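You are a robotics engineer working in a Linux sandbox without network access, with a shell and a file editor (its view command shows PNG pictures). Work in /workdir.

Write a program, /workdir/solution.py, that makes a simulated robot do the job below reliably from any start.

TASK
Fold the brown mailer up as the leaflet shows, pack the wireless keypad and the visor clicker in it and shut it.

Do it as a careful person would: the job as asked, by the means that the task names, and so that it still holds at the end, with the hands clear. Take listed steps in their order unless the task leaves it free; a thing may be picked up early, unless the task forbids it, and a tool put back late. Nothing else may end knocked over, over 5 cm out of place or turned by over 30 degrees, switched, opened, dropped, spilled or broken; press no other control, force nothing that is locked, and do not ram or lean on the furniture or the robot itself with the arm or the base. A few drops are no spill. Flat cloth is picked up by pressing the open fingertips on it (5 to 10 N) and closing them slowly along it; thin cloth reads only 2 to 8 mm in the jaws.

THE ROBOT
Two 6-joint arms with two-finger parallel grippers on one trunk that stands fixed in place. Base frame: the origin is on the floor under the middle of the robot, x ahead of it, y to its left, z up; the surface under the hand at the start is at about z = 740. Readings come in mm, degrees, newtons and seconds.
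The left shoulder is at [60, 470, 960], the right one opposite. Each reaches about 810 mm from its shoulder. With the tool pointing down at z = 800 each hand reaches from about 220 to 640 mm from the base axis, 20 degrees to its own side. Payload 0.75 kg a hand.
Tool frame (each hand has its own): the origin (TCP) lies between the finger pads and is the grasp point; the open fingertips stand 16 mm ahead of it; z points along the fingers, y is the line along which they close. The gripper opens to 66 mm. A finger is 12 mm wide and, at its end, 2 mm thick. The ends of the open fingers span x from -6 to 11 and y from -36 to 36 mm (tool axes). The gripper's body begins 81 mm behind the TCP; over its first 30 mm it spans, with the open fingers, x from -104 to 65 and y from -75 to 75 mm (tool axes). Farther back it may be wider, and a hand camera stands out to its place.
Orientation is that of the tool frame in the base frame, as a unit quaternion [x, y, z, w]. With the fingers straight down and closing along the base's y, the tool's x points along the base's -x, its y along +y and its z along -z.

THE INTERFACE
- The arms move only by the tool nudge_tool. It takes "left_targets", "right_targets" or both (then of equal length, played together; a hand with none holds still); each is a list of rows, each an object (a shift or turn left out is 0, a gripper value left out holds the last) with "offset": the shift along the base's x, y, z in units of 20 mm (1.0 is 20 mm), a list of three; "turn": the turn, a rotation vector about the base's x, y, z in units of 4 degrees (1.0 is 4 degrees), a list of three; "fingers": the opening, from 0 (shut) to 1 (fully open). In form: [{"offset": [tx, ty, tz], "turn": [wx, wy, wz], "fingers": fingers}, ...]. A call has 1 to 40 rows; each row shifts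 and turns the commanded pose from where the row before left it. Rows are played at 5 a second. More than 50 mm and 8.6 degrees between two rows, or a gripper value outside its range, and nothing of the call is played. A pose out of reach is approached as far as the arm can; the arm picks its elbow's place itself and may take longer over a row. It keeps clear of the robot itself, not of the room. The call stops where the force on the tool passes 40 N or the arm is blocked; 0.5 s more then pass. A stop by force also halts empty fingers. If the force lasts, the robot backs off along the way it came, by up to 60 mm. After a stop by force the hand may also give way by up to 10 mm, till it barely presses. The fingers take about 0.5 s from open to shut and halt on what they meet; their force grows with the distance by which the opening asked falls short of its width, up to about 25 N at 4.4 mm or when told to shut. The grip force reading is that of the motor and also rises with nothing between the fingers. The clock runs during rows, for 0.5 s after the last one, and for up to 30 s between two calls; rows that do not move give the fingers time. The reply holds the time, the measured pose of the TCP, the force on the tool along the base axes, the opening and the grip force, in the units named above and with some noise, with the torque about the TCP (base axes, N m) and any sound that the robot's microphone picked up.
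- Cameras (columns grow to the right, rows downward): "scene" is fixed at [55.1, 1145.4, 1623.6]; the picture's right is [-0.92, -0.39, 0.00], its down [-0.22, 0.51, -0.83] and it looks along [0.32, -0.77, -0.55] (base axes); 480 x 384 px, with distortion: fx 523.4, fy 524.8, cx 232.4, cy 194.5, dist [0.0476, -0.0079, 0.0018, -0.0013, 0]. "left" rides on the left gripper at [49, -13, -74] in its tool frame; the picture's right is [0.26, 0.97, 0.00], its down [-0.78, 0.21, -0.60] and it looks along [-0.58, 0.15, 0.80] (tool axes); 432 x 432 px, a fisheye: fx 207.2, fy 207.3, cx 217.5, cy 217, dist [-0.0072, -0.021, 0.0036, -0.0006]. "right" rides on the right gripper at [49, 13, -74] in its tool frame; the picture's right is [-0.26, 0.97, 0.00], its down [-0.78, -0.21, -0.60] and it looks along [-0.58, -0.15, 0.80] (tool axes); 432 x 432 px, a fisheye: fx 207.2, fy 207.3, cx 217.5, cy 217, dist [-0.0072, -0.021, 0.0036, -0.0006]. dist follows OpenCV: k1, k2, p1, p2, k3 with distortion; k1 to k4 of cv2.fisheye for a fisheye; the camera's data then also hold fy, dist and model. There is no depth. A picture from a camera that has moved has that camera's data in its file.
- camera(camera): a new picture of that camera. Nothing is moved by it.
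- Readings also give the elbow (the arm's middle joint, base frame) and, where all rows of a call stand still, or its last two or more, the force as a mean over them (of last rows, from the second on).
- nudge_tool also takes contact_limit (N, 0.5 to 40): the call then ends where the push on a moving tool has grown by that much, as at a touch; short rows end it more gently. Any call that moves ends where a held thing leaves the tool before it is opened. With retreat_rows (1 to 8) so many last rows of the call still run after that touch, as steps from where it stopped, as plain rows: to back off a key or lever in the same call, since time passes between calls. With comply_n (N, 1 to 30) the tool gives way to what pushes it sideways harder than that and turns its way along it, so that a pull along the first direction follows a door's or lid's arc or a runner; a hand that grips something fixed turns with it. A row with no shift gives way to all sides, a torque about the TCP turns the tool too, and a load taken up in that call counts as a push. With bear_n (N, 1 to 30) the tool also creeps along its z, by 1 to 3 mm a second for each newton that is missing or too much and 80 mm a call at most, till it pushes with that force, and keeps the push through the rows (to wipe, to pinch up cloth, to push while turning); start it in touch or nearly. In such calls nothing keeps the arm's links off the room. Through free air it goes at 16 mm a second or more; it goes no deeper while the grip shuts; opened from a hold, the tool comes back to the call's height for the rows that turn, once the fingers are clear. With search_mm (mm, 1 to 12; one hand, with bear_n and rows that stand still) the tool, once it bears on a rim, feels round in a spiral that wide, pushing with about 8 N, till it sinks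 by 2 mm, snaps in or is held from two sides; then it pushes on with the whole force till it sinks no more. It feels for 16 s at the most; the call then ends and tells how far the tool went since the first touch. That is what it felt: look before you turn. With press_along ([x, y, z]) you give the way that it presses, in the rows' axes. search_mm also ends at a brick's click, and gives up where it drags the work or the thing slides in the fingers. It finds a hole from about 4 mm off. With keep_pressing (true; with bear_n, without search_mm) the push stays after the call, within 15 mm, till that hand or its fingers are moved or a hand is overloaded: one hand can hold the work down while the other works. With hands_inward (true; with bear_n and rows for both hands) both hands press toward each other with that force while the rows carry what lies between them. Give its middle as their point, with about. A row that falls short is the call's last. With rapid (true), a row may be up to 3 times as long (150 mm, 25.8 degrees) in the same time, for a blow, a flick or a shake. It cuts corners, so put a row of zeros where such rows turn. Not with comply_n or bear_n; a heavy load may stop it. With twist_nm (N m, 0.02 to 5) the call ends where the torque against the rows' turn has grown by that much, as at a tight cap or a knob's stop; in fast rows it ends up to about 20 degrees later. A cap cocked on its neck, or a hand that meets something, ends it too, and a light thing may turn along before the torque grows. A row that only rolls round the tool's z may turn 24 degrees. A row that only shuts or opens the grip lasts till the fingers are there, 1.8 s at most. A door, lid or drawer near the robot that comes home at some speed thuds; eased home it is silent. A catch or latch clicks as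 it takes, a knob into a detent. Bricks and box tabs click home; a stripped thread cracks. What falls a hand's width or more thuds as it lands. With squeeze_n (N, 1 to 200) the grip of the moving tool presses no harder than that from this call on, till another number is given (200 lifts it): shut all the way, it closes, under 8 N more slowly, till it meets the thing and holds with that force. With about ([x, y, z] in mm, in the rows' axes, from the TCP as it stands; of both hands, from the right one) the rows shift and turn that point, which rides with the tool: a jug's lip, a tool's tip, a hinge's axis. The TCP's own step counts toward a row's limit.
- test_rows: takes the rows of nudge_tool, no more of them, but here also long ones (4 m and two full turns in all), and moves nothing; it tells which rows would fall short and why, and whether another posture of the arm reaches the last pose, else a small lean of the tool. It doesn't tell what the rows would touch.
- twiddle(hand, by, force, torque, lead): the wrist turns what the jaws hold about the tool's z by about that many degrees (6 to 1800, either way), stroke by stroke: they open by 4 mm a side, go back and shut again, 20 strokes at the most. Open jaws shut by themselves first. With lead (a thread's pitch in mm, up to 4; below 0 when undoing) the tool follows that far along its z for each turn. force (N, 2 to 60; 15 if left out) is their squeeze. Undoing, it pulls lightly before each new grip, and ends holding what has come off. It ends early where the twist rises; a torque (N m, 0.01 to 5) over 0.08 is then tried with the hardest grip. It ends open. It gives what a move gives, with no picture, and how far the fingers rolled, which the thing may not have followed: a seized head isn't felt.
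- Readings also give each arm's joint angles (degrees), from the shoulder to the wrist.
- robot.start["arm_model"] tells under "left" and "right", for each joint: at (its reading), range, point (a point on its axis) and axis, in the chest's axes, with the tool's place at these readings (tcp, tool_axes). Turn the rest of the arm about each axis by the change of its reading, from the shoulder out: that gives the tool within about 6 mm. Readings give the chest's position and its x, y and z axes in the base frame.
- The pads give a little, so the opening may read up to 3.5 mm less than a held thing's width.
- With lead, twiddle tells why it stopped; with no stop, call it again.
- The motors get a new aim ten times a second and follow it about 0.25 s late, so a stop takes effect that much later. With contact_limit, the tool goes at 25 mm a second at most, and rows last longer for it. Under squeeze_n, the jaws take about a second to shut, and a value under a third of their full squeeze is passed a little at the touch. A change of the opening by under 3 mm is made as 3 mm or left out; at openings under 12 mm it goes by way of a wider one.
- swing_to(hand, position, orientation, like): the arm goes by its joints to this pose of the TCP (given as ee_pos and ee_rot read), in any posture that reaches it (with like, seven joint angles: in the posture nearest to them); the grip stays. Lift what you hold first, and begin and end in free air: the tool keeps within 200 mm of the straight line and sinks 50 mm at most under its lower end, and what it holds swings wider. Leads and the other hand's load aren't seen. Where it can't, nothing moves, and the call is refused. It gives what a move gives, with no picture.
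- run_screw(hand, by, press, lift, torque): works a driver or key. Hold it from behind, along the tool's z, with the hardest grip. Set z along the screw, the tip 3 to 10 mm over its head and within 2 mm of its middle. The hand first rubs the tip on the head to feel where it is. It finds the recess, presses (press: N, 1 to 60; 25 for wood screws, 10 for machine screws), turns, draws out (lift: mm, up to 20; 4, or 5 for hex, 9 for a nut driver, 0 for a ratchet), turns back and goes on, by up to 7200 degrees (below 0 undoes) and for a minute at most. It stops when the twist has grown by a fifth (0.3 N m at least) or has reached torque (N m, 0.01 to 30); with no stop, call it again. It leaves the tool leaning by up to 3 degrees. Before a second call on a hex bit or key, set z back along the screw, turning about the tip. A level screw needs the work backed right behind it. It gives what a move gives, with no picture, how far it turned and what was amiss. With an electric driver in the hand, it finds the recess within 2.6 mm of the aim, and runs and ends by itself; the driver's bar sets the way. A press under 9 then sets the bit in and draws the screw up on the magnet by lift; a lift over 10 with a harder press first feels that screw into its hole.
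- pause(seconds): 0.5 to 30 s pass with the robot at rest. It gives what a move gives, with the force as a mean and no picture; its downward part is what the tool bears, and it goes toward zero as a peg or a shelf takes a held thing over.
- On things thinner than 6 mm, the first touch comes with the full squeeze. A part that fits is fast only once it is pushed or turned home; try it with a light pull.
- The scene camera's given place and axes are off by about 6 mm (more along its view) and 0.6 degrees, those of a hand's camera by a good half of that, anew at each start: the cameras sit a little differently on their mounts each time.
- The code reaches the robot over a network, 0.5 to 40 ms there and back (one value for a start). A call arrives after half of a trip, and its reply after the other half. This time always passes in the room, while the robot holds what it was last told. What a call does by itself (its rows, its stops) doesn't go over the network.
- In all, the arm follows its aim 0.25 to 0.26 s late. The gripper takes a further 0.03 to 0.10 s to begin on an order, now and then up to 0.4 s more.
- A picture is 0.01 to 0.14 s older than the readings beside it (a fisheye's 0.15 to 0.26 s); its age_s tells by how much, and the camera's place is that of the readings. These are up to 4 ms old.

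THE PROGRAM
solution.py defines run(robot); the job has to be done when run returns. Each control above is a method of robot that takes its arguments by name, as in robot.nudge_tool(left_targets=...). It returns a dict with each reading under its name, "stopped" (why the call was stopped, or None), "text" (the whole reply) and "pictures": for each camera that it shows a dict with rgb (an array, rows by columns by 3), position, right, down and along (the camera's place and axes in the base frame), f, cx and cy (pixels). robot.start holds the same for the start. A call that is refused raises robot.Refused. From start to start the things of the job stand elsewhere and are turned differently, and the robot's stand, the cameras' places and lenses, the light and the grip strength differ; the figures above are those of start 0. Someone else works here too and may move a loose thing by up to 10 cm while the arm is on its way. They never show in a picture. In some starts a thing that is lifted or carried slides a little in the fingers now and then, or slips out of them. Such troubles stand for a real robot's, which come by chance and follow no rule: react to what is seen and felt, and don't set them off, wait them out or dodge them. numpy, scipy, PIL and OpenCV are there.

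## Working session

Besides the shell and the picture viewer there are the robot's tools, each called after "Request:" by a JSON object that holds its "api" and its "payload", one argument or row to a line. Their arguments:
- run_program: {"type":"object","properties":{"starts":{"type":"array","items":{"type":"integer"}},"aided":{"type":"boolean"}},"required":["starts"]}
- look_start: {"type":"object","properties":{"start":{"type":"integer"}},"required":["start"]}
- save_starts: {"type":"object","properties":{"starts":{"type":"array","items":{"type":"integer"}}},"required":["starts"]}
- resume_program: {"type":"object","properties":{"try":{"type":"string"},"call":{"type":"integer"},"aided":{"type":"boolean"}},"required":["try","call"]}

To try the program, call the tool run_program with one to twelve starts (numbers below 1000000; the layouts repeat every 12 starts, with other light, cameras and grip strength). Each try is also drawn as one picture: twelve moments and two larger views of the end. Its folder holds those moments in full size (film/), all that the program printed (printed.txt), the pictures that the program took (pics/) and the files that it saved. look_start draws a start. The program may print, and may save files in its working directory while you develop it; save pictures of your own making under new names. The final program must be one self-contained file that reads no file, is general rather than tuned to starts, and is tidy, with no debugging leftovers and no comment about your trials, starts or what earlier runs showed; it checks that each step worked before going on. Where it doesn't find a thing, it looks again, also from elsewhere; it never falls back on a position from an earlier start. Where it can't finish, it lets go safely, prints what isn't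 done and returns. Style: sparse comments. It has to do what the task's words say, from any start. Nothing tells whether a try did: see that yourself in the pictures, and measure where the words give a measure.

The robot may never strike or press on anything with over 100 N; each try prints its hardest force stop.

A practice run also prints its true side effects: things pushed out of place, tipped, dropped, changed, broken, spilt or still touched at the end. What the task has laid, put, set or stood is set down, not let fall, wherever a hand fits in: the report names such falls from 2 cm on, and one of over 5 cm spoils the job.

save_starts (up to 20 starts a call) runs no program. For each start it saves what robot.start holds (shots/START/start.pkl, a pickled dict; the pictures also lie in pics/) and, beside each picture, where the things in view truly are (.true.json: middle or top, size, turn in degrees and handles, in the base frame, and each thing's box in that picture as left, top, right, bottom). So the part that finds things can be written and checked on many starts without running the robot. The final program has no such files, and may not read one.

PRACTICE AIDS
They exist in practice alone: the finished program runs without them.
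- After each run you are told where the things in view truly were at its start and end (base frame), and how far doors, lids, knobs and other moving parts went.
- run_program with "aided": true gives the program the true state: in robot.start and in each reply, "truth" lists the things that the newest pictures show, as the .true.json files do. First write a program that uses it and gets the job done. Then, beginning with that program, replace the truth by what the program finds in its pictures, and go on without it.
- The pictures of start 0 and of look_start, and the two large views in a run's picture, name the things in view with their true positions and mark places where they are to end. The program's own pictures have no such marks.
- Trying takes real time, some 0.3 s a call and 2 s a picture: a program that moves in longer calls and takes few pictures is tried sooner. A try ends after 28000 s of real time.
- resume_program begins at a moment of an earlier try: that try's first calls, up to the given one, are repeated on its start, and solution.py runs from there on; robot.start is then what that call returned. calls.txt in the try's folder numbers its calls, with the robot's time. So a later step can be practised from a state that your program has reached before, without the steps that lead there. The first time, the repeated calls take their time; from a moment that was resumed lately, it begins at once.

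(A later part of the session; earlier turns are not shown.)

Request:
{"api": "run_program", "payload": {
  "starts": [12,13,14,15,16,17,18,19,20,21,22,23],
  "aided": true
}}

```text
start 12: the program ran to its end; ended at 1096 s after 711 calls; force stops 0; side effects: none; picture: runs/055_start12/film.png
truly, at the start (base frame, mm): brown mailer middle [348.0, 23.0, 741.0], turned -118.0 degrees; wireless keypad middle [548.0, -341.0, 749.0], turned 74.0 degrees; brown mailer inside top [352.0, 21.0, 743.0], turned -118.0 degrees; visor clicker middle [426.0, 338.0, 748.0], turned -137.0 degrees; brown mailer left outer wall middle [404.0, 128.0, 741.0], turned to -0.0 degrees (shut 90.0, open 0.0); brown mailer left wall top middle [420.0, 158.0, 741.0], turned to 0.0 degrees (shut 90.0, open 0.0); brown mailer left inner wall middle [435.0, 188.0, 741.0], turned to 0.0 degrees (shut 90.0, open 0.0); brown mailer left front ear middle [324.0, 160.0, 741.0], turned to -0.0 degrees (shut 90.0, open 0.0); brown mailer left back ear middle [475.0, 80.0, 741.0], turned to 0.0 degrees (shut 90.0, open 0.0); brown mailer front wall middle [272.0, 64.0, 741.0], turned to 0.0 degrees (shut 90.0, open 0.0); brown mailer back wall middle [425.0, -18.0, 741.0], turned to -0.0 degrees (shut 90.0, open 0.0); brown mailer left lid wing middle [548.0, 30.0, 741.0], turned to 0.0 degrees (shut 90.0, open 0.0); brown mailer lid middle [500.0, -58.0, 741.0], turned to -0.0 degrees (shut 90.0, open 0.0); brown mailer right outer wall middle [292.0, -82.0, 741.0], turned to -0.0 degrees (shut 90.0, open 0.0); brown mailer right front ear middle [221.0, -34.0, 741.0], turned to -0.0 degrees (shut 90.0, open 0.0); brown mailer right back ear middle [372.0, -114.0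, 741.0], turned to 0.0 degrees (shut 90.0, open 0.0)
truly, at the end (base frame, mm): brown mailer middle [406.0, -35.0, 742.0], turned -95.0 degrees; wireless keypad middle [555.0, -345.0, 749.0], turned 0.0 degrees; brown mailer inside top [410.0, -35.0, 743.0], turned -95.0 degrees; visor clicker middle [426.0, 338.0, 748.0], turned -137.0 degrees; brown mailer right lid wing middle [456.0, -139.0, 858.0], turned to -1.0 degrees (shut 90.0, open 0.0); brown mailer tuck flap middle [464.0, -40.0, 939.0], turned to 0.0 degrees (shut 90.0, open 0.0); brown mailer right wall top middle [399.0, -120.0, 802.0], turned to 93.3 degrees (shut 90.0, open 0.0); brown mailer left lid wing middle [472.0, 59.0, 858.0], turned to -0.0 degrees (shut 90.0, open 0.0); mailer leaflet middle [654.0, 365.0, 873.0], turned -90.0 degrees; brown mailer right outer wall middle [399.0, -123.0, 772.0], turned to 89.6 degrees (shut 90.0, open 0.0); brown mailer right back ear middle [431.0, -122.0, 771.0], turned to 89.5 degrees (shut 90.0, open 0.0); brown mailer right inner wall middle [399.0, -116.0, 772.0], turned to 86.0 degrees (shut 90.0, open 0.0); brown mailer lid middle [464.0, -40.0, 857.0], turned to 0.2 degrees (shut 90.0, open 0.0); brown mailer left wall top middle [413.0, 50.0, 802.0], turned to 95.0 degrees (shut 90.0, open 0.0); brown mailer left outer wall middle [414.0, 53.0, 772.0], turned to 89.6 degrees (shut 90.0, open 0.0); brown mailer left front ear middle [382.0, 53.0, 771.0], turned to 89.5 degrees (shut 90.0, open 0.0)
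truly, parts that move: brown mailer left outer wall turns from 90 (shut) to 0 (open) degrees: -0 at the start, -0.1 to 90.4 on the way, 89.6 at the end; brown mailer left wall top turns from 90 (shut) to 0 (open) degrees: 0 at the start, -1.5 to 99.5 on the way, 95 at the end; brown mailer left inner wall turns from 90 (shut) to 0 (open) degrees: 0 at the start, -1.6 to 108.5 on the way, 85.4 at the end; brown mailer left front ear turns from 90 (shut) to 0 (open) degrees: -0 at the start, -75.6 to 141.7 on the way, 89.5 at the end; brown mailer left back ear turns from 90 (shut) to 0 (open) degrees: 0 at the start, 0 to 145 on the way, 89.5 at the end; brown mailer front wall turns from 90 (shut) to 0 (open) degrees: 0 at the start, 0 to 160.2 on the way, 89.5 at the end; brown mailer back wall turns from 90 (shut) to 0 (open) degrees: -0 at the start, -0 to 131.3 on the way, 89.4 at the end; brown mailer left lid wing turns from 90 (shut) to 0 (open) degrees: 0 at the start, 0 to 0 on the way, -0 at the end
done, t 1096 cpu 47 stops 3

start 13: the program ran to its end; ended at 912 s after 668 calls; force stops 4, the hardest at 57 N; side effects: none; picture: runs/055_start13/film.png
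truly, at the start (base frame, mm): brown mailer middle [441.0, 10.0, 741.0], turned -153.0 degrees; wireless keypad middle [246.0, -273.0, 749.0], turned 178.0 degrees; brown mailer inside top [443.0, 6.0, 743.0], turned -153.0 degrees; visor clicker middle [696.0, 204.0, 748.0], turned -20.0 degrees; brown mailer right lid wing middle [432.0, -190.0, 741.0], turned to 0.0 degrees (shut 90.0, open 0.0); brown mailer right back ear middle [383.0, -117.0, 741.0], turned to 0.0 degrees (shut 90.0, open 0.0); brown mailer right wall top middle [305.0, -60.0, 741.0], turned to 0.0 degrees (shut 90.0, open 0.0); brown mailer right inner wall middle [276.0, -75.0, 741.0], turned to 0.0 degrees (shut 90.0, open 0.0); brown mailer right outer wall middle [335.0, -45.0, 741.0], turned to -0.0 degrees (shut 90.0, open 0.0); brown mailer lid middle [520.0, -143.0, 741.0], turned to -0.0 degrees (shut 90.0, open 0.0); brown mailer back wall middle [481.0, -68.0, 741.0], turned to -0.0 degrees (shut 90.0, open 0.0); brown mailer tuck flap middle [558.0, -216.0, 741.0], turned to -0.0 degrees (shut 90.0, open 0.0); brown mailer right front ear middle [304.0, 36.0, 741.0], turned to -0.0 degrees (shut 90.0, open 0.0); brown mailer left lid wing middle [609.0, -98.0, 741.0], turned to 0.0 degrees (shut 90.0, open 0.0); brown mailer left back ear middle [578.0, -16.0, 741.0], turned to 0.0 degrees (shut 90.0, open 0.0); brown mailer front wall middle [402.0, 87.0, 741.0], turned to 0.0 degrees (shut 90.0, open 0.0)
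truly, at the end (base frame, mm): brown mailer middle [411.0, 110.0, 741.0], turned -94.0 degrees; wireless keypad middle [246.0, -273.0, 749.0], turned 178.0 degrees; visor clicker middle [696.0, 204.0, 748.0], turned -20.0 degrees; brown mailer right outer wall middle [402.0, -9.0, 742.0], turned to 0.0 degrees (shut 90.0, open 0.0); brown mailer right wall top middle [399.0, -43.0, 742.0], turned to 0.0 degrees (shut 90.0, open 0.0); brown mailer right inner wall middle [397.0, -76.0, 742.0], turned to -0.0 degrees (shut 90.0, open 0.0); brown mailer right front ear middle [346.0, 5.0, 771.0], turned to -0.3 degrees (shut 90.0, open 0.0); brown mailer right back ear middle [467.0, 0.0, 773.0], turned to 36.0 degrees (shut 90.0, open 0.0); brown mailer front wall middle [354.0, 114.0, 772.0], turned to 89.8 degrees (shut 90.0, open 0.0); brown mailer back wall middle [487.0, 104.0, 764.0], turned to 48.6 degrees (shut 90.0, open 0.0); brown mailer right lid wing middle [537.0, 1.0, 829.0], turned to 1.0 degrees (shut 90.0, open 0.0); brown mailer lid middle [544.0, 100.0, 828.0], turned to -0.4 degrees (shut 90.0, open 0.0); brown mailer left front ear middle [386.0, 199.0, 771.0], turned to 84.7 degrees (shut 90.0, open 0.0); brown mailer left back ear middle [474.0, 189.0, 780.0], turned to 92.0 degrees (shut 90.0, open 0.0); brown mailer left outer wall middle [420.0, 229.0, 741.0], turned to -0.2 degrees (shut 90.0, open 0.0); brown mailer tuck flap middle [598.0, 96.0, 889.0], turned to 0.1 degrees (shut 90.0, open 0.0)
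truly, parts that move: brown mailer right lid wing turns from 90 (shut) to 0 (open) degrees: 0 at the start, -1.4 to 1.3 on the way, 1 at the end; brown mailer right back ear turns from 90 (shut) to 0 (open) degrees: 0 at the start, 0 to 44.9 on the way, 36 at the end; brown mailer right wall top turns from 90 (shut) to 0 (open) degrees: 0 at the start, 0 to 2.6 on the way, 0 at the end; brown mailer right inner wall turns from 90 (shut) to 0 (open) degrees: 0 at the start, -0.1 to 0 on the way, -0 at the end; brown mailer right outer wall turns from 90 (shut) to 0 (open) degrees: -0 at the start, -2.7 to 0.7 on the way, 0 at the end; brown mailer lid turns from 90 (shut) to 0 (open) degrees: -0 at the start, -1 to -0 on the way, -0.4 at the end; brown mailer back wall turns from 90 (shut) to 0 (open) degrees: -0 at the start, -0 to 103.3 on the way, 48.6 at the end; brown mailer tuck flap turns from 90 (shut) to 0 (open) degrees: -0 at the start, -0 to 0.1 on the way, 0.1 at the end
FAILED step 6 roll the right side wall in at call 665: Trouble('the right hand has no room') in ['side_wall', 'curl_side', 'choose']

start 14: the program ran to its end; ended at 1147 s after 755 calls; force stops 0; side effects: none; picture: runs/055_start14/film.png
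truly, at the start (base frame, mm): brown mailer middle [429.0, -14.0, 741.0], turned -140.0 degrees; wireless keypad middle [366.0, -286.0, 749.0], turned -157.0 degrees; brown mailer inside top [431.0, -17.0, 743.0], turned -140.0 degrees; visor clicker middle [715.0, 193.0, 748.0], turned -56.0 degrees; brown mailer right back ear middle [399.0, -150.0, 741.0], turned to 0.0 degrees (shut 90.0, open 0.0); brown mailer right lid wing middle [463.0, -211.0, 741.0], turned to 0.0 degrees (shut 90.0, open 0.0); brown mailer right inner wall middle [286.0, -133.0, 741.0], turned to 0.0 degrees (shut 90.0, open 0.0); brown mailer right wall top middle [311.0, -112.0, 741.0], turned to 0.0 degrees (shut 90.0, open 0.0); brown mailer right outer wall middle [337.0, -90.0, 741.0], turned to -0.0 degrees (shut 90.0, open 0.0); brown mailer lid middle [539.0, -146.0, 741.0], turned to -0.0 degrees (shut 90.0, open 0.0); brown mailer back wall middle [485.0, -81.0, 741.0], turned to -0.0 degrees (shut 90.0, open 0.0); brown mailer tuck flap middle [592.0, -209.0, 741.0], turned to -0.0 degrees (shut 90.0, open 0.0); brown mailer right front ear middle [289.0, -19.0, 741.0], turned to -0.0 degrees (shut 90.0, open 0.0); brown mailer left lid wing middle [616.0, -83.0, 741.0], turned to 0.0 degrees (shut 90.0, open 0.0); brown mailer front wall middle [373.0, 53.0, 741.0], turned to 0.0 degrees (shut 90.0, open 0.0); brown mailer left back ear middle [568.0, -9.0, 741.0], turned to 0.0 degrees (shut 90.0, open 0.0)
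truly, at the end (base frame, mm): brown mailer middle [401.0, -44.0, 742.0], turned -98.0 degrees; wireless keypad middle [344.0, -311.0, 749.0], turned 60.0 degrees; brown mailer inside top [405.0, -44.0, 743.0], turned -98.0 degrees; visor clicker middle [715.0, 193.0, 748.0], turned -56.0 degrees; brown mailer right lid wing middle [444.0, -151.0, 858.0], turned to -0.1 degrees (shut 90.0, open 0.0); brown mailer tuck flap middle [459.0, -53.0, 939.0], turned to -0.0 degrees (shut 90.0, open 0.0); brown mailer right wall top middle [388.0, -128.0, 802.0], turned to 93.6 degrees (shut 90.0, open 0.0); brown mailer right back ear middle [420.0, -133.0, 771.0], turned to 89.5 degrees (shut 90.0, open 0.0); brown mailer right outer wall middle [388.0, -131.0, 772.0], turned to 89.6 degrees (shut 90.0, open 0.0); brown mailer lid middle [458.0, -52.0, 857.0], turned to -0.3 degrees (shut 90.0, open 0.0); brown mailer right inner wall middle [389.0, -124.0, 772.0], turned to 85.7 degrees (shut 90.0, open 0.0); brown mailer left lid wing middle [473.0, 46.0, 858.0], turned to 0.0 degrees (shut 90.0, open 0.0); brown mailer left wall top middle [414.0, 40.0, 802.0], turned to 94.9 degrees (shut 90.0, open 0.0); brown mailer back wall middle [457.0, -52.0, 772.0], turned to 89.5 degrees (shut 90.0, open 0.0); brown mailer left outer wall middle [414.0, 44.0, 772.0], turned to 89.6 degrees (shut 90.0, open 0.0); brown mailer left front ear middle [382.0, 45.0, 771.0], turned to 89.5 degrees (shut 90.0, open 0.0)
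truly, parts that move: brown mailer right back ear turns from 90 (shut) to 0 (open) degrees: 0 at the start, 0 to 141 on the way, 89.5 at the end; brown mailer right lid wing turns from 90 (shut) to 0 (open) degrees: 0 at the start, -1.4 to 0 on the way, -0.1 at the end; brown mailer right inner wall turns from 90 (shut) to 0 (open) degrees: 0 at the start, 0 to 111.4 on the way, 85.7 at the end; brown mailer right wall top turns from 90 (shut) to 0 (open) degrees: 0 at the start, -0.4 to 95 on the way, 93.6 at the end; brown mailer right outer wall turns from 90 (shut) to 0 (open) degrees: -0 at the start, -2.3 to 90.4 on the way, 89.6 at the end; brown mailer lid turns from 90 (shut) to 0 (open) degrees: -0 at the start, -1.5 to 0.1 on the way, -0.3 at the end; brown mailer back wall turns from 90 (shut) to 0 (open) degrees: -0 at the start, -0 to 113.7 on the way, 89.5 at the end; brown mailer tuck flap turns from 90 (shut) to 0 (open) degrees: -0 at the start, -0 to -0 on the way, -0 at the end
done, t 1146 cpu 57 stops 1

start 15: the program ran to its end; ended at 1222 s after 859 calls; force stops 0; side effects: none; picture: runs/055_start15/film.png
truly, at the start (base frame, mm): brown mailer middle [339.0, -68.0, 741.0], turned -140.0 degrees; wireless keypad middle [284.0, -339.0, 749.0], turned 80.0 degrees; brown mailer inside top [341.0, -71.0, 743.0], turned -140.0 degrees; visor clicker middle [663.0, 125.0, 748.0], turned -143.0 degrees; brown mailer right lid wing middle [374.0, -265.0, 741.0], turned to 0.0 degrees (shut 90.0, open 0.0); brown mailer right back ear middle [310.0, -205.0, 741.0], turned to 0.0 degrees (shut 90.0, open 0.0); brown mailer lid middle [450.0, -200.0, 741.0], turned to -0.0 degrees (shut 90.0, open 0.0); brown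 mailer back wall middle [395.0, -135.0, 741.0], turned to -0.0 degrees (shut 90.0, open 0.0); brown mailer right outer wall middle [248.0, -145.0, 741.0], turned to -0.0 degrees (shut 90.0, open 0.0); brown mailer right wall top middle [222.0, -167.0, 741.0], turned to 0.0 degrees (shut 90.0, open 0.0); brown mailer tuck flap middle [502.0, -263.0, 741.0], turned to -0.0 degrees (shut 90.0, open 0.0); brown mailer right inner wall middle [196.0, -188.0, 741.0], turned to 0.0 degrees (shut 90.0, open 0.0); brown mailer left lid wing middle [526.0, -137.0, 741.0], turned to 0.0 degrees (shut 90.0, open 0.0); brown mailer left back ear middle [478.0, -63.0, 741.0], turned to 0.0 degrees (shut 90.0, open 0.0); brown mailer right front ear middle [200.0, -73.0, 741.0], turned to -0.0 degrees (shut 90.0, open 0.0); brown mailer front wall middle [283.0, -2.0, 741.0], turned to 0.0 degrees (shut 90.0, open 0.0)
truly, at the end (base frame, mm): brown mailer middle [381.0, -4.0, 741.0], turned -97.0 degrees; wireless keypad middle [284.0, -339.0, 749.0], turned 80.0 degrees; brown mailer inside top [385.0, -4.0, 743.0], turned -97.0 degrees; visor clicker middle [663.0, 125.0, 748.0], turned -143.0 degrees; brown mailer right lid wing middle [426.0, -110.0, 858.0], turned to -0.7 degrees (shut 90.0, open 0.0); brown mailer left lid wing middle [451.0, 88.0, 858.0], turned to 0.1 degrees (shut 90.0, open 0.0); brown mailer tuck flap middle [440.0, -11.0, 939.0], turned to -0.0 degrees (shut 90.0, open 0.0); brown mailer left wall top middle [392.0, 81.0, 802.0], turned to 93.1 degrees (shut 90.0, open 0.0); brown mailer right wall top middle [370.0, -88.0, 802.0], turned to 92.4 degrees (shut 90.0, open 0.0); brown mailer left outer wall middle [392.0, 84.0, 772.0], turned to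 89.6 degrees (shut 90.0, open 0.0); brown mailer right back ear middle [402.0, -92.0, 771.0], turned to 89.5 degrees (shut 90.0, open 0.0); brown mailer right outer wall middle [370.0, -92.0, 772.0], turned to 89.5 degrees (shut 90.0, open 0.0); brown mailer left back ear middle [423.0, 77.0, 771.0], turned to 89.5 degrees (shut 90.0, open 0.0); brown mailer left inner wall middle [391.0, 77.0, 772.0], turned to 86.2 degrees (shut 90.0, open 0.0); brown mailer left front ear middle [360.0, 85.0, 771.0], turned to 89.5 degrees (shut 90.0, open 0.0); brown mailer lid middle [439.0, -11.0, 857.0], turned to -0.1 degrees (shut 90.0, open 0.0)
truly, parts that move: brown mailer right lid wing turns from 90 (shut) to 0 (open) degrees: 0 at the start, -1.4 to 0.2 on the way, -0.7 at the end; brown mailer right back ear turns from 90 (shut) to 0 (open) degrees: 0 at the start, -0.2 to 142.1 on the way, 89.5 at the end; brown mailer lid turns from 90 (shut) to 0 (open) degrees: -0 at the start, -2 to 0.4 on the way, -0.1 at the end; brown mailer back wall turns from 90 (shut) to 0 (open) degrees: -0 at the start, -0 to 131 on the way, 89.3 at the end; brown mailer right outer wall turns from 90 (shut) to 0 (open) degrees: -0 at the start, -3.3 to 90.4 on the way, 89.5 at the end; brown mailer right wall top turns from 90 (shut) to 0 (open) degrees: 0 at the start, -0.8 to 94.2 on the way, 92.4 at the end; brown mailer tuck flap turns from 90 (shut) to 0 (open) degrees: -0 at the start, -0 to -0 on the way, -0 at the end; brown mailer right inner wall turns from 90 (shut) to 0 (open) degrees: 0 at the start, 0 to 111.8 on the way, 86.9 at the end
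done, t 1222 cpu 43 stops 1

start 16: the program ran to its end; ended at 380 s after 238 calls; force stops 0; side effects: wj mailer is still touched; wj mailer back is still touched; picture: runs/055_start16/film.png
truly, at the start (base frame, mm): brown mailer middle [313.0, 128.0, 741.0], turned -108.0 degrees; wireless keypad middle [417.0, -181.0, 749.0], turned 27.0 degrees; brown mailer inside top [316.0, 127.0, 743.0], turned -108.0 degrees; visor clicker middle [473.0, 342.0, 748.0], turned -15.0 degrees; brown mailer left wall top middle [360.0, 274.0, 741.0], turned to 0.0 degrees (shut 90.0, open 0.0); brown mailer left outer wall middle [350.0, 242.0, 741.0], turned to -0.0 degrees (shut 90.0, open 0.0); brown mailer left inner wall middle [371.0, 305.0, 741.0], turned to 0.0 degrees (shut 90.0, open 0.0); brown mailer left back ear middle [428.0, 206.0, 741.0], turned to 0.0 degrees (shut 90.0, open 0.0); brown mailer left front ear middle [266.0, 260.0, 741.0], turned to -0.0 degrees (shut 90.0, open 0.0); brown mailer right wall top middle [265.0, -17.0, 741.0], turned to 0.0 degrees (shut 90.0, open 0.0); brown mailer right inner wall middle [255.0, -48.0, 741.0], turned to 0.0 degrees (shut 90.0, open 0.0); brown mailer right outer wall middle [275.0, 15.0, 741.0], turned to -0.0 degrees (shut 90.0, open 0.0); brown mailer right back ear middle [360.0, -3.0, 741.0], turned to 0.0 degrees (shut 90.0, open 0.0); brown mailer right front ear middle [197.0, 51.0, 741.0], turned to -0.0 degrees (shut 90.0, open 0.0); brown mailer back wall middle [395.0, 101.0, 741.0], turned to -0.0 degrees (shut 90.0, open 0.0); brown mailer front wall middle [230.0, 156.0, 741.0], turned to 0.0 degrees (shut 90.0, open 0.0)
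truly, at the end (base frame, mm): brown mailer middle [383.0, -26.0, 741.0], turned -100.0 degrees; wireless keypad middle [563.0, -240.0, 749.0], turned 0.0 degrees; brown mailer inside top [387.0, -27.0, 743.0], turned -100.0 degrees; visor clicker middle [473.0, 342.0, 748.0], turned -15.0 degrees; brown mailer right back ear middle [408.0, -142.0, 768.0], turned to 6.1 degrees (shut 90.0, open 0.0); brown mailer right lid wing middle [387.0, -128.0, 853.0], turned to -1.4 degrees (shut 90.0, open 0.0); brown mailer right outer wall middle [362.0, -143.0, 741.0], turned to -0.0 degrees (shut 90.0, open 0.0); brown mailer right front ear middle [279.0, -119.0, 742.0], turned to 0.1 degrees (shut 90.0, open 0.0); brown mailer front wall middle [297.0, -11.0, 742.0], turned to 1.2 degrees (shut 90.0, open 0.0); brown mailer back wall middle [429.0, -34.0, 771.0], turned to 107.9 degrees (shut 90.0, open 0.0); brown mailer right wall top middle [356.0, -176.0, 741.0], turned to 0.5 degrees (shut 90.0, open 0.0); brown mailer lid middle [404.0, -29.0, 852.0], turned to -0.4 degrees (shut 90.0, open 0.0); brown mailer right inner wall middle [351.0, -209.0, 742.0], turned to -0.0 degrees (shut 90.0, open 0.0); brown mailer tuck flap middle [380.0, -25.0, 930.0], turned to -0.1 degrees (shut 90.0, open 0.0); brown mailer left front ear middle [318.0, 97.0, 742.0], turned to 0.1 degrees (shut 90.0, open 0.0); brown mailer left outer wall middle [403.0, 91.0, 742.0], turned to 0.8 degrees (shut 90.0, open 0.0)
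truly, parts that move: brown mailer left wall top turns from 90 (shut) to 0 (open) degrees: 0 at the start, 0 to 0.8 on the way, 0.8 at the end; brown mailer left outer wall turns from 90 (shut) to 0 (open) degrees: -0 at the start, -0.1 to 0.9 on the way, 0.8 at the end; brown mailer left inner wall turns from 90 (shut) to 0 (open) degrees: 0 at the start, 0 to 0 on the way, -0 at the end; brown mailer left back ear turns from 90 (shut) to 0 (open) degrees: 0 at the start, 0 to 0.5 on the way, 0.4 at the end; brown mailer left front ear turns from 90 (shut) to 0 (open) degrees: -0 at the start, -0 to 0.1 on the way, 0.1 at the end; brown mailer right wall top turns from 90 (shut) to 0 (open) degrees: 0 at the start, 0 to 0.5 on the way, 0.5 at the end; brown mailer right inner wall turns from 90 (shut) to 0 (open) degrees: 0 at the start, 0 to 0 on the way, -0 at the end; brown mailer right outer wall turns from 90 (shut) to 0 (open) degrees: -0 at the start, -0.1 to 0.3 on the way, -0 at the end
FAILED step 2 raise the back wall at call 236: Trouble('the right arm cannot reach') in ['back_wall', 'go', 'joint_path']

start 17: the program ran to its end; ended at 749 s after 517 calls; force stops 1, the hardest at 40 N; side effects: none; picture: runs/055_start17/film.png
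truly, at the start (base frame, mm): brown mailer middle [357.0, 73.0, 741.0], turned -106.0 degrees; wireless keypad middle [471.0, -181.0, 749.0], turned -104.0 degrees; brown mailer inside top [360.0, 72.0, 743.0], turned -106.0 degrees; visor clicker middle [456.0, 426.0, 748.0], turned -152.0 degrees; brown mailer left wall top middle [398.0, 221.0, 741.0], turned to 0.0 degrees (shut 90.0, open 0.0); brown mailer left inner wall middle [407.0, 253.0, 741.0], turned to 0.0 degrees (shut 90.0, open 0.0); brown mailer left outer wall middle [389.0, 188.0, 741.0], turned to -0.0 degrees (shut 90.0, open 0.0); brown mailer left front ear middle [304.0, 202.0, 741.0], turned to -0.0 degrees (shut 90.0, open 0.0); brown mailer left back ear middle [469.0, 156.0, 741.0], turned to 0.0 degrees (shut 90.0, open 0.0); brown mailer right wall top middle [315.0, -74.0, 741.0], turned to 0.0 degrees (shut 90.0, open 0.0); brown mailer front wall middle [273.0, 97.0, 741.0], turned to 0.0 degrees (shut 90.0, open 0.0); brown mailer right inner wall middle [306.0, -106.0, 741.0], turned to 0.0 degrees (shut 90.0, open 0.0); brown mailer right outer wall middle [324.0, -41.0, 741.0], turned to -0.0 degrees (shut 90.0, open 0.0); brown mailer right front ear middle [244.0, -9.0, 741.0], turned to -0.0 degrees (shut 90.0, open 0.0); brown mailer back wall middle [440.0, 50.0, 741.0], turned to -0.0 degrees (shut 90.0, open 0.0); brown mailer left lid wing middle [550.0, 122.0, 741.0], turned to 0.0 degrees (shut 90.0, open 0.0)
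truly, at the end (base frame, mm): brown mailer middle [405.0, 76.0, 741.0], turned -97.0 degrees; wireless keypad middle [570.0, -238.0, 749.0], turned 0.0 degrees; brown mailer inside top [409.0, 76.0, 743.0], turned -97.0 degrees; visor clicker middle [456.0, 426.0, 748.0], turned -152.0 degrees; brown mailer right front ear middle [360.0, -12.0, 772.0], turned to 70.9 degrees (shut 90.0, open 0.0); brown mailer right outer wall middle [391.0, -42.0, 742.0], turned to 0.4 degrees (shut 90.0, open 0.0); brown mailer right back ear middle [441.0, -16.0, 779.0], turned to 84.9 degrees (shut 90.0, open 0.0); brown mailer right inner wall middle [383.0, -108.0, 742.0], turned to -0.0 degrees (shut 90.0, open 0.0); brown mailer right wall top middle [387.0, -75.0, 742.0], turned to 0.0 degrees (shut 90.0, open 0.0); brown mailer front wall middle [348.0, 83.0, 772.0], turned to 87.4 degrees (shut 90.0, open 0.0); brown mailer back wall middle [474.0, 68.0, 769.0], turned to 64.3 degrees (shut 90.0, open 0.0); brown mailer right lid wing middle [500.0, -35.0, 846.0], turned to -1.0 degrees (shut 90.0, open 0.0); brown mailer lid middle [511.0, 64.0, 846.0], turned to -0.5 degrees (shut 90.0, open 0.0); brown mailer left back ear middle [462.0, 158.0, 779.0], turned to 83.2 degrees (shut 90.0, open 0.0); brown mailer left outer wall middle [419.0, 195.0, 742.0], turned to 0.0 degrees (shut 90.0, open 0.0); brown mailer left lid wing middle [524.0, 162.0, 846.0], turned to 0.0 degrees (shut 90.0, open 0.0)
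truly, parts that move: brown mailer left wall top turns from 90 (shut) to 0 (open) degrees: 0 at the start, 0 to 0.7 on the way, 0.1 at the end; brown mailer left inner wall turns from 90 (shut) to 0 (open) degrees: 0 at the start, -0.1 to 0 on the way, -0.1 at the end; brown mailer left outer wall turns from 90 (shut) to 0 (open) degrees: -0 at the start, -0.1 to 0.8 on the way, 0 at the end; brown mailer left front ear turns from 90 (shut) to 0 (open) degrees: -0 at the start, -73 to 144.2 on the way, 84.9 at the end; brown mailer left back ear turns from 90 (shut) to 0 (open) degrees: 0 at the start, -0.1 to 141.7 on the way, 83.2 at the end; brown mailer right wall top turns from 90 (shut) to 0 (open) degrees: 0 at the start, -0.1 to 1.2 on the way, 0 at the end; brown mailer front wall turns from 90 (shut) to 0 (open) degrees: 0 at the start, 0 to 159.4 on the way, 87.4 at the end; brown mailer right inner wall turns from 90 (shut) to 0 (open) degrees: 0 at the start, -0.3 to 0 on the way, -0 at the end
FAILED step 6 roll the right side wall in at call 515: Trouble('the right hand has no room') in ['side_wall', 'curl_side', 'choose']

start 18: the program ran to its end; ended at 1095 s after 725 calls; force stops 0; side effects: none; picture: runs/055_start18/film.png
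truly, at the start (base frame, mm): brown mailer middle [331.0, 96.0, 741.0], turned -111.0 degrees; wireless keypad middle [470.0, -185.0, 749.0], turned 13.0 degrees; brown mailer inside top [334.0, 94.0, 743.0], turned -111.0 degrees; visor clicker middle [436.0, 369.0, 748.0], turned 82.0 degrees; brown mailer left inner wall middle [398.0, 269.0, 741.0], turned to 0.0 degrees (shut 90.0, open 0.0); brown mailer left wall top middle [386.0, 238.0, 741.0], turned to 0.0 degrees (shut 90.0, open 0.0); brown mailer left outer wall middle [374.0, 207.0, 741.0], turned to -0.0 degrees (shut 90.0, open 0.0); brown mailer left front ear middle [290.0, 229.0, 741.0], turned to -0.0 degrees (shut 90.0, open 0.0); brown mailer left back ear middle [450.0, 167.0, 741.0], turned to 0.0 degrees (shut 90.0, open 0.0); brown mailer front wall middle [250.0, 127.0, 741.0], turned to 0.0 degrees (shut 90.0, open 0.0); brown mailer left lid wing middle [528.0, 126.0, 741.0], turned to 0.0 degrees (shut 90.0, open 0.0); brown mailer back wall middle [412.0, 64.0, 741.0], turned to -0.0 degrees (shut 90.0, open 0.0); mailer leaflet middle [654.0, 465.0, 873.0], turned -90.0 degrees; brown mailer lid middle [492.0, 33.0, 741.0], turned to -0.0 degrees (shut 90.0, open 0.0); brown mailer right front ear middle [211.0, 24.0, 741.0], turned to -0.0 degrees (shut 90.0, open 0.0); brown mailer right outer wall middle [288.0, -15.0, 741.0], turned to -0.0 degrees (shut 90.0, open 0.0)
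truly, at the end (base frame, mm): brown mailer middle [388.0, -35.0, 741.0], turned -98.0 degrees; wireless keypad middle [545.0, -243.0, 749.0], turned -1.0 degrees; brown mailer inside top [392.0, -35.0, 743.0], turned -98.0 degrees; visor clicker middle [436.0, 369.0, 748.0], turned 82.0 degrees; brown mailer right lid wing middle [432.0, -141.0, 858.0], turned to -0.7 degrees (shut 90.0, open 0.0); brown mailer tuck flap middle [446.0, -43.0, 939.0], turned to -0.0 degrees (shut 90.0, open 0.0); brown mailer right wall top middle [376.0, -119.0, 802.0], turned to 93.5 degrees (shut 90.0, open 0.0); brown mailer left lid wing middle [458.0, 56.0, 858.0], turned to 0.0 degrees (shut 90.0, open 0.0); brown mailer lid middle [445.0, -43.0, 857.0], turned to -0.2 degrees (shut 90.0, open 0.0); brown mailer right back ear middle [407.0, -123.0, 771.0], turned to 89.5 degrees (shut 90.0, open 0.0); brown mailer right outer wall middle [375.0, -122.0, 772.0], turned to 89.6 degrees (shut 90.0, open 0.0); brown mailer right inner wall middle [376.0, -115.0, 772.0], turned to 85.8 degrees (shut 90.0, open 0.0); brown mailer right front ear middle [344.0, -115.0, 771.0], turned to 89.5 degrees (shut 90.0, open 0.0); brown mailer left wall top middle [399.0, 50.0, 802.0], turned to 94.2 degrees (shut 90.0, open 0.0); mailer leaflet middle [654.0, 465.0, 873.0], turned -90.0 degrees; brown mailer left outer wall middle [400.0, 53.0, 772.0], turned to 89.6 degrees (shut 90.0, open 0.0)
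truly, parts that move: brown mailer left inner wall turns from 90 (shut) to 0 (open) degrees: 0 at the start, -0.1 to 100 on the way, 85.2 at the end; brown mailer left wall top turns from 90 (shut) to 0 (open) degrees: 0 at the start, 0 to 99.5 on the way, 94.2 at the end; brown mailer left outer wall turns from 90 (shut) to 0 (open) degrees: -0 at the start, -0.1 to 90.4 on the way, 89.6 at the end; brown mailer left front ear turns from 90 (shut) to 0 (open) degrees: -0 at the start, -75.3 to 142.4 on the way, 89.5 at the end; brown mailer left back ear turns from 90 (shut) to 0 (open) degrees: 0 at the start, -0.6 to 141.6 on the way, 89.5 at the end; brown mailer front wall turns from 90 (shut) to 0 (open) degrees: 0 at the start, 0 to 160.1 on the way, 89.4 at the end; brown mailer left lid wing turns from 90 (shut) to 0 (open) degrees: 0 at the start, 0 to 0 on the way, 0 at the end; brown mailer back wall turns from 90 (shut) to 0 (open) degrees: -0 at the start, -0 to 134.5 on the way, 89.4 at the end
done, t 1095 cpu 44 stops 3

start 19: the program ran to its end; ended at 570 s after 386 calls; force stops 1, the hardest at 40 N; side effects: none; picture: runs/055_start19/film.png
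truly, at the start (base frame, mm): brown mailer middle [315.0, 5.0, 741.0], turned -84.0 degrees; wireless keypad middle [530.0, -281.0, 749.0], turned -144.0 degrees; brown mailer inside top [319.0, 5.0, 743.0], turned -84.0 degrees; visor clicker middle [429.0, 254.0, 748.0], turned 108.0 degrees; brown mailer left back ear middle [389.0, 122.0, 741.0], turned to 0.0 degrees (shut 90.0, open 0.0); brown mailer left wall top middle [300.0, 157.0, 741.0], turned to 0.0 degrees (shut 90.0, open 0.0); brown mailer left inner wall middle [296.0, 190.0, 741.0], turned to 0.0 degrees (shut 90.0, open 0.0); brown mailer left outer wall middle [303.0, 123.0, 741.0], turned to -0.0 degrees (shut 90.0, open 0.0); brown mailer left lid wing middle [477.0, 121.0, 741.0], turned to 0.0 degrees (shut 90.0, open 0.0); brown mailer back wall middle [401.0, 13.0, 741.0], turned to -0.0 degrees (shut 90.0, open 0.0); brown mailer lid middle [486.0, 22.0, 741.0], turned to -0.0 degrees (shut 90.0, open 0.0); brown mailer left front ear middle [219.0, 105.0, 741.0], turned to -0.0 degrees (shut 90.0, open 0.0); brown mailer right wall top middle [330.0, -148.0, 741.0], turned to 0.0 degrees (shut 90.0, open 0.0); brown mailer right inner wall middle [333.0, -181.0, 741.0], turned to 0.0 degrees (shut 90.0, open 0.0); brown mailer right outer wall middle [327.0, -114.0, 741.0], turned to -0.0 degrees (shut 90.0, open 0.0); brown mailer right front ear middle [240.0, -113.0, 741.0], turned to -0.0 degrees (shut 90.0, open 0.0)
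truly, at the end (base frame, mm): brown mailer middle [402.0, -28.0, 741.0], turned -102.0 degrees; wireless keypad middle [547.0, -306.0, 749.0], turned 150.0 degrees; brown mailer inside top [406.0, -29.0, 743.0], turned -102.0 degrees; visor clicker middle [437.0, 257.0, 748.0], turned -120.0 degrees; brown mailer left front ear middle [341.0, 97.0, 742.0], turned to 0.6 degrees (shut 90.0, open 0.0); brown mailer front wall middle [318.0, -10.0, 742.0], turned to 0.0 degrees (shut 90.0, open 0.0); brown mailer left outer wall middle [427.0, 89.0, 742.0], turned to 0.1 degrees (shut 90.0, open 0.0); brown mailer left wall top middle [434.0, 122.0, 742.0], turned to -0.0 degrees (shut 90.0, open 0.0); brown mailer left inner wall middle [441.0, 154.0, 742.0], turned to -0.1 degrees (shut 90.0, open 0.0); brown mailer left back ear middle [498.0, 64.0, 764.0], turned to 0.0 degrees (shut 90.0, open 0.0); brown mailer back wall middle [476.0, -43.0, 765.0], turned to 51.2 degrees (shut 90.0, open 0.0); brown mailer right front ear middle [296.0, -118.0, 742.0], turned to 0.1 degrees (shut 90.0, open 0.0); brown mailer right outer wall middle [378.0, -144.0, 742.0], turned to 0.0 degrees (shut 90.0, open 0.0); brown mailer left lid wing middle [550.0, 43.0, 832.0], turned to 0.0 degrees (shut 90.0, open 0.0); brown mailer lid middle [529.0, -54.0, 832.0], turned to 0.0 degrees (shut 90.0, open 0.0); brown mailer right wall top middle [371.0, -177.0, 742.0], turned to 0.8 degrees (shut 90.0, open 0.0)
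truly, parts that move: brown mailer left back ear turns from 90 (shut) to 0 (open) degrees: 0 at the start, 0 to 0 on the way, 0 at the end; brown mailer left wall top turns from 90 (shut) to 0 (open) degrees: 0 at the start, -0.1 to 0.7 on the way, -0 at the end; brown mailer left inner wall turns from 90 (shut) to 0 (open) degrees: 0 at the start, -0.2 to 0 on the way, -0.1 at the end; brown mailer left outer wall turns from 90 (shut) to 0 (open) degrees: -0 at the start, -0.1 to 0.9 on the way, 0.1 at the end; brown mailer left lid wing turns from 90 (shut) to 0 (open) degrees: 0 at the start, 0 to 0 on the way, 0 at the end; brown mailer back wall turns from 90 (shut) to 0 (open) degrees: -0 at the start, -0 to 115.3 on the way, 51.2 at the end; brown mailer lid turns from 90 (shut) to 0 (open) degrees: -0 at the start, -2.1 to 0.4 on the way, 0 at the end; brown mailer left front ear turns from 90 (shut) to 0 (open) degrees: -0 at the start, -0 to 0.6 on the way, 0.6 at the end
FAILED step 3 raise the front wall at call 384: Trouble('the right hand finds no free way') in ['front_wall', 'lift', 'hook', 'reach', 'travel']

start 20: the program ran to its end; ended at 540 s after 420 calls; force stops 0; side effects: none; picture: runs/055_start20/film.png
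truly, at the start (base frame, mm): brown mailer middle [326.0, 230.0, 741.0], turned -111.0 degrees; wireless keypad middle [424.0, -112.0, 749.0], turned -139.0 degrees; brown mailer inside top [330.0, 228.0, 743.0], turned -111.0 degrees; visor clicker middle [478.0, 490.0, 748.0], turned -10.0 degrees; brown mailer right inner wall middle [260.0, 56.0, 741.0], turned to 0.0 degrees (shut 90.0, open 0.0); brown mailer left inner wall middle [393.0, 404.0, 741.0], turned to 0.0 degrees (shut 90.0, open 0.0); brown mailer right wall top middle [272.0, 87.0, 741.0], turned to 0.0 degrees (shut 90.0, open 0.0); brown mailer left wall top middle [381.0, 372.0, 741.0], turned to 0.0 degrees (shut 90.0, open 0.0); brown mailer right outer wall middle [284.0, 118.0, 741.0], turned to -0.0 degrees (shut 90.0, open 0.0); brown mailer right back ear middle [367.0, 96.0, 741.0], turned to 0.0 degrees (shut 90.0, open 0.0); brown mailer left outer wall middle [369.0, 341.0, 741.0], turned to -0.0 degrees (shut 90.0, open 0.0); brown mailer left front ear middle [286.0, 363.0, 741.0], turned to -0.0 degrees (shut 90.0, open 0.0); brown mailer right front ear middle [207.0, 158.0, 741.0], turned to -0.0 degrees (shut 90.0, open 0.0); brown mailer right lid wing middle [453.0, 75.0, 741.0], turned to 0.0 degrees (shut 90.0, open 0.0); brown mailer left back ear middle [446.0, 302.0, 741.0], turned to 0.0 degrees (shut 90.0, open 0.0); brown mailer back wall middle [408.0, 199.0, 741.0], turned to -0.0 degrees (shut 90.0, open 0.0)
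truly, at the end (base frame, mm): brown mailer middle [326.0, 230.0, 741.0], turned -111.0 degrees; wireless keypad middle [442.0, -90.0, 749.0], turned -137.0 degrees; brown mailer inside top [330.0, 228.0, 743.0], turned -111.0 degrees; visor clicker middle [478.0, 490.0, 748.0], turned -10.0 degrees; brown mailer left inner wall middle [393.0, 404.0, 741.0], turned to 0.0 degrees (shut 90.0, open 0.0); mailer leaflet middle [654.0, 565.0, 873.0], turned -90.0 degrees; brown mailer left wall top middle [381.0, 372.0, 741.0], turned to 0.0 degrees (shut 90.0, open 0.0); brown mailer left outer wall middle [369.0, 341.0, 741.0], turned to -0.0 degrees (shut 90.0, open 0.0); brown mailer left back ear middle [446.0, 302.0, 741.0], turned to 0.0 degrees (shut 90.0, open 0.0); brown mailer left front ear middle [286.0, 363.0, 741.0], turned to -0.0 degrees (shut 90.0, open 0.0); brown mailer left lid wing middle [524.0, 261.0, 741.0], turned to 0.0 degrees (shut 90.0, open 0.0); brown mailer back wall middle [408.0, 199.0, 741.0], turned to -0.0 degrees (shut 90.0, open 0.0); brown mailer front wall middle [245.0, 261.0, 741.0], turned to 0.0 degrees (shut 90.0, open 0.0); brown mailer lid middle [488.0, 168.0, 741.0], turned to -0.0 degrees (shut 90.0, open 0.0)
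truly, parts that move: brown mailer right inner wall turns from 90 (shut) to 0 (open) degrees: 0 at the start, 0 to 0 on the way, 0 at the end; brown mailer left inner wall turns from 90 (shut) to 0 (open) degrees: 0 at the start, 0 to 0 on the way, 0 at the end; brown mailer right wall top turns from 90 (shut) to 0 (open) degrees: 0 at the start, 0 to 0 on the way, 0 at the end; brown mailer left wall top turns from 90 (shut) to 0 (open) degrees: 0 at the start, 0 to 0 on the way, 0 at the end; brown mailer right outer wall turns from 90 (shut) to 0 (open) degrees: -0 at the start, -0 to -0 on the way, -0 at the end; brown mailer right back ear turns from 90 (shut) to 0 (open) degrees: 0 at the start, 0 to 0 on the way, 0 at the end; brown mailer left outer wall turns from 90 (shut) to 0 (open) degrees: -0 at the start, -0 to -0 on the way, -0 at the end; brown mailer left front ear turns from 90 (shut) to 0 (open) degrees: -0 at the start, -0 to -0 on the way, -0 at the end
FAILED step 1 bring the mailer within reach at call 418: Trouble('the mailer cannot be brought within reach') in ['make_room']

start 21: the program ran to its end; ended at 345 s after 216 calls; force stops 0; side effects: wj mailer is still touched; wj mailer back is still touched; picture: runs/055_start21/film.png
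truly, at the start (base frame, mm): brown mailer middle [309.0, 34.0, 741.0], turned -94.0 degrees; wireless keypad middle [499.0, -308.0, 749.0], turned -143.0 degrees; brown mailer inside top [313.0, 33.0, 743.0], turned -94.0 degrees; visor clicker middle [303.0, 350.0, 748.0], turned 119.0 degrees; brown mailer right wall top middle [298.0, -119.0, 741.0], turned to 0.0 degrees (shut 90.0, open 0.0); brown mailer right outer wall middle [300.0, -85.0, 741.0], turned to -0.0 degrees (shut 90.0, open 0.0); brown mailer right inner wall middle [295.0, -152.0, 741.0], turned to 0.0 degrees (shut 90.0, open 0.0); brown mailer right back ear middle [386.0, -82.0, 741.0], turned to 0.0 degrees (shut 90.0, open 0.0); brown mailer right front ear middle [216.0, -69.0, 741.0], turned to -0.0 degrees (shut 90.0, open 0.0); brown mailer right lid wing middle [474.0, -79.0, 741.0], turned to 0.0 degrees (shut 90.0, open 0.0); brown mailer back wall middle [396.0, 27.0, 741.0], turned to -0.0 degrees (shut 90.0, open 0.0); brown mailer left inner wall middle [324.0, 219.0, 741.0], turned to 0.0 degrees (shut 90.0, open 0.0); brown mailer left wall top middle [321.0, 186.0, 741.0], turned to 0.0 degrees (shut 90.0, open 0.0); brown mailer left back ear middle [403.0, 137.0, 741.0], turned to 0.0 degrees (shut 90.0, open 0.0); brown mailer left outer wall middle [319.0, 152.0, 741.0], turned to -0.0 degrees (shut 90.0, open 0.0); brown mailer front wall middle [223.0, 40.0, 741.0], turned to 0.0 degrees (shut 90.0, open 0.0)
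truly, at the end (base frame, mm): brown mailer middle [387.0, -25.0, 742.0], turned -99.0 degrees; wireless keypad middle [495.0, -345.0, 749.0], turned 90.0 degrees; brown mailer inside top [391.0, -25.0, 743.0], turned -99.0 degrees; visor clicker middle [303.0, 350.0, 748.0], turned 119.0 degrees; brown mailer right back ear middle [433.0, -142.0, 771.0], turned to 10.6 degrees (shut 90.0, open 0.0); brown mailer right front ear middle [286.0, -120.0, 742.0], turned to 0.1 degrees (shut 90.0, open 0.0); brown mailer right outer wall middle [369.0, -142.0, 742.0], turned to 0.1 degrees (shut 90.0, open 0.0); brown mailer right lid wing middle [472.0, -138.0, 850.0], turned to -0.7 degrees (shut 90.0, open 0.0); brown mailer front wall middle [301.0, -12.0, 742.0], turned to 1.2 degrees (shut 90.0, open 0.0); brown mailer back wall middle [454.0, -35.0, 771.0], turned to 68.1 degrees (shut 90.0, open 0.0); brown mailer right wall top middle [364.0, -176.0, 742.0], turned to 0.6 degrees (shut 90.0, open 0.0); brown mailer lid middle [486.0, -40.0, 849.0], turned to -1.6 degrees (shut 90.0, open 0.0); brown mailer right inner wall middle [359.0, -209.0, 742.0], turned to -0.0 degrees (shut 90.0, open 0.0); brown mailer tuck flap middle [518.0, -45.0, 924.0], turned to 0.1 degrees (shut 90.0, open 0.0); brown mailer left front ear middle [319.0, 97.0, 742.0], turned to 0.0 degrees (shut 90.0, open 0.0); brown mailer left outer wall middle [405.0, 93.0, 742.0], turned to 0.8 degrees (shut 90.0, open 0.0)
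truly, parts that move: brown mailer right wall top turns from 90 (shut) to 0 (open) degrees: 0 at the start, 0 to 0.8 on the way, 0.6 at the end; brown mailer right outer wall turns from 90 (shut) to 0 (open) degrees: -0 at the start, -0.1 to 0.2 on the way, 0.1 at the end; brown mailer right inner wall turns from 90 (shut) to 0 (open) degrees: 0 at the start, 0 to 0 on the way, -0 at the end; brown mailer right back ear turns from 90 (shut) to 0 (open) degrees: 0 at the start, -0.1 to 26.9 on the way, 10.6 at the end; brown mailer right front ear turns from 90 (shut) to 0 (open) degrees: -0 at the start, -0 to 0.1 on the way, 0.1 at the end; brown mailer right lid wing turns from 90 (shut) to 0 (open) degrees: 0 at the start, -0.7 to 0.2 on the way, -0.7 at the end; brown mailer back wall turns from 90 (shut) to 0 (open) degrees: -0 at the start, -0 to 68.1 on the way, 68.1 at the end; brown mailer left inner wall turns from 90 (shut) to 0 (open) degrees: 0 at the start, 0 to 0 on the way, -0 at the end
FAILED step 2 raise the back wall at call 214: Trouble('the right arm cannot reach') in ['back_wall', 'go', 'joint_path']

start 22: the program ran to its end; ended at 1189 s after 820 calls; force stops 0; side effects: none; picture: runs/055_start22/film.png
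truly, at the start (base frame, mm): brown mailer middle [442.0, -7.0, 741.0], turned -145.0 degrees; wireless keypad middle [355.0, -295.0, 749.0], turned -79.0 degrees; brown mailer inside top [444.0, -11.0, 743.0], turned -145.0 degrees; visor clicker middle [677.0, 215.0, 748.0], turned -93.0 degrees; brown mailer right back ear middle [402.0, -141.0, 741.0], turned to 0.0 degrees (shut 90.0, open 0.0); brown mailer right lid wing middle [461.0, -206.0, 741.0], turned to 0.0 degrees (shut 90.0, open 0.0); brown mailer right inner wall middle [290.0, -115.0, 741.0], turned to 0.0 degrees (shut 90.0, open 0.0); brown mailer right wall top middle [317.0, -96.0, 741.0], turned to 0.0 degrees (shut 90.0, open 0.0); brown mailer right outer wall middle [345.0, -77.0, 741.0], turned to -0.0 degrees (shut 90.0, open 0.0); brown mailer back wall middle [492.0, -78.0, 741.0], turned to -0.0 degrees (shut 90.0, open 0.0); brown mailer lid middle [542.0, -148.0, 741.0], turned to -0.0 degrees (shut 90.0, open 0.0); brown mailer right front ear middle [303.0, -1.0, 741.0], turned to -0.0 degrees (shut 90.0, open 0.0); brown mailer tuck flap middle [589.0, -214.0, 741.0], turned to -0.0 degrees (shut 90.0, open 0.0); brown mailer front wall middle [392.0, 63.0, 741.0], turned to 0.0 degrees (shut 90.0, open 0.0); brown mailer left lid wing middle [623.0, -91.0, 741.0], turned to 0.0 degrees (shut 90.0, open 0.0); brown mailer left back ear middle [581.0, -13.0, 741.0], turned to 0.0 degrees (shut 90.0, open 0.0)
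truly, at the end (base frame, mm): brown mailer middle [412.0, -36.0, 742.0], turned -94.0 degrees; wireless keypad middle [345.0, -306.0, 749.0], turned 61.0 degrees; brown mailer inside top [416.0, -37.0, 743.0], turned -94.0 degrees; visor clicker middle [677.0, 215.0, 748.0], turned -93.0 degrees; brown mailer right lid wing middle [464.0, -140.0, 858.0], turned to -1.0 degrees (shut 90.0, open 0.0); brown mailer right wall top middle [406.0, -121.0, 802.0], turned to 95.0 degrees (shut 90.0, open 0.0); brown mailer tuck flap middle [471.0, -41.0, 939.0], turned to -0.0 degrees (shut 90.0, open 0.0); brown mailer left lid wing middle [477.0, 59.0, 858.0], turned to 0.0 degrees (shut 90.0, open 0.0); brown mailer right outer wall middle [406.0, -125.0, 772.0], turned to 89.6 degrees (shut 90.0, open 0.0); brown mailer right back ear middle [438.0, -124.0, 771.0], turned to 89.5 degrees (shut 90.0, open 0.0); brown mailer right inner wall middle [407.0, -118.0, 772.0], turned to 84.8 degrees (shut 90.0, open 0.0); brown mailer lid middle [470.0, -41.0, 857.0], turned to -0.3 degrees (shut 90.0, open 0.0); brown mailer left wall top middle [419.0, 49.0, 802.0], turned to 94.9 degrees (shut 90.0, open 0.0); brown mailer left outer wall middle [419.0, 52.0, 772.0], turned to 89.6 degrees (shut 90.0, open 0.0); brown mailer left front ear middle [387.0, 51.0, 771.0], turned to 89.5 degrees (shut 90.0, open 0.0); brown mailer left inner wall middle [418.0, 45.0, 772.0], turned to 85.4 degrees (shut 90.0, open 0.0)
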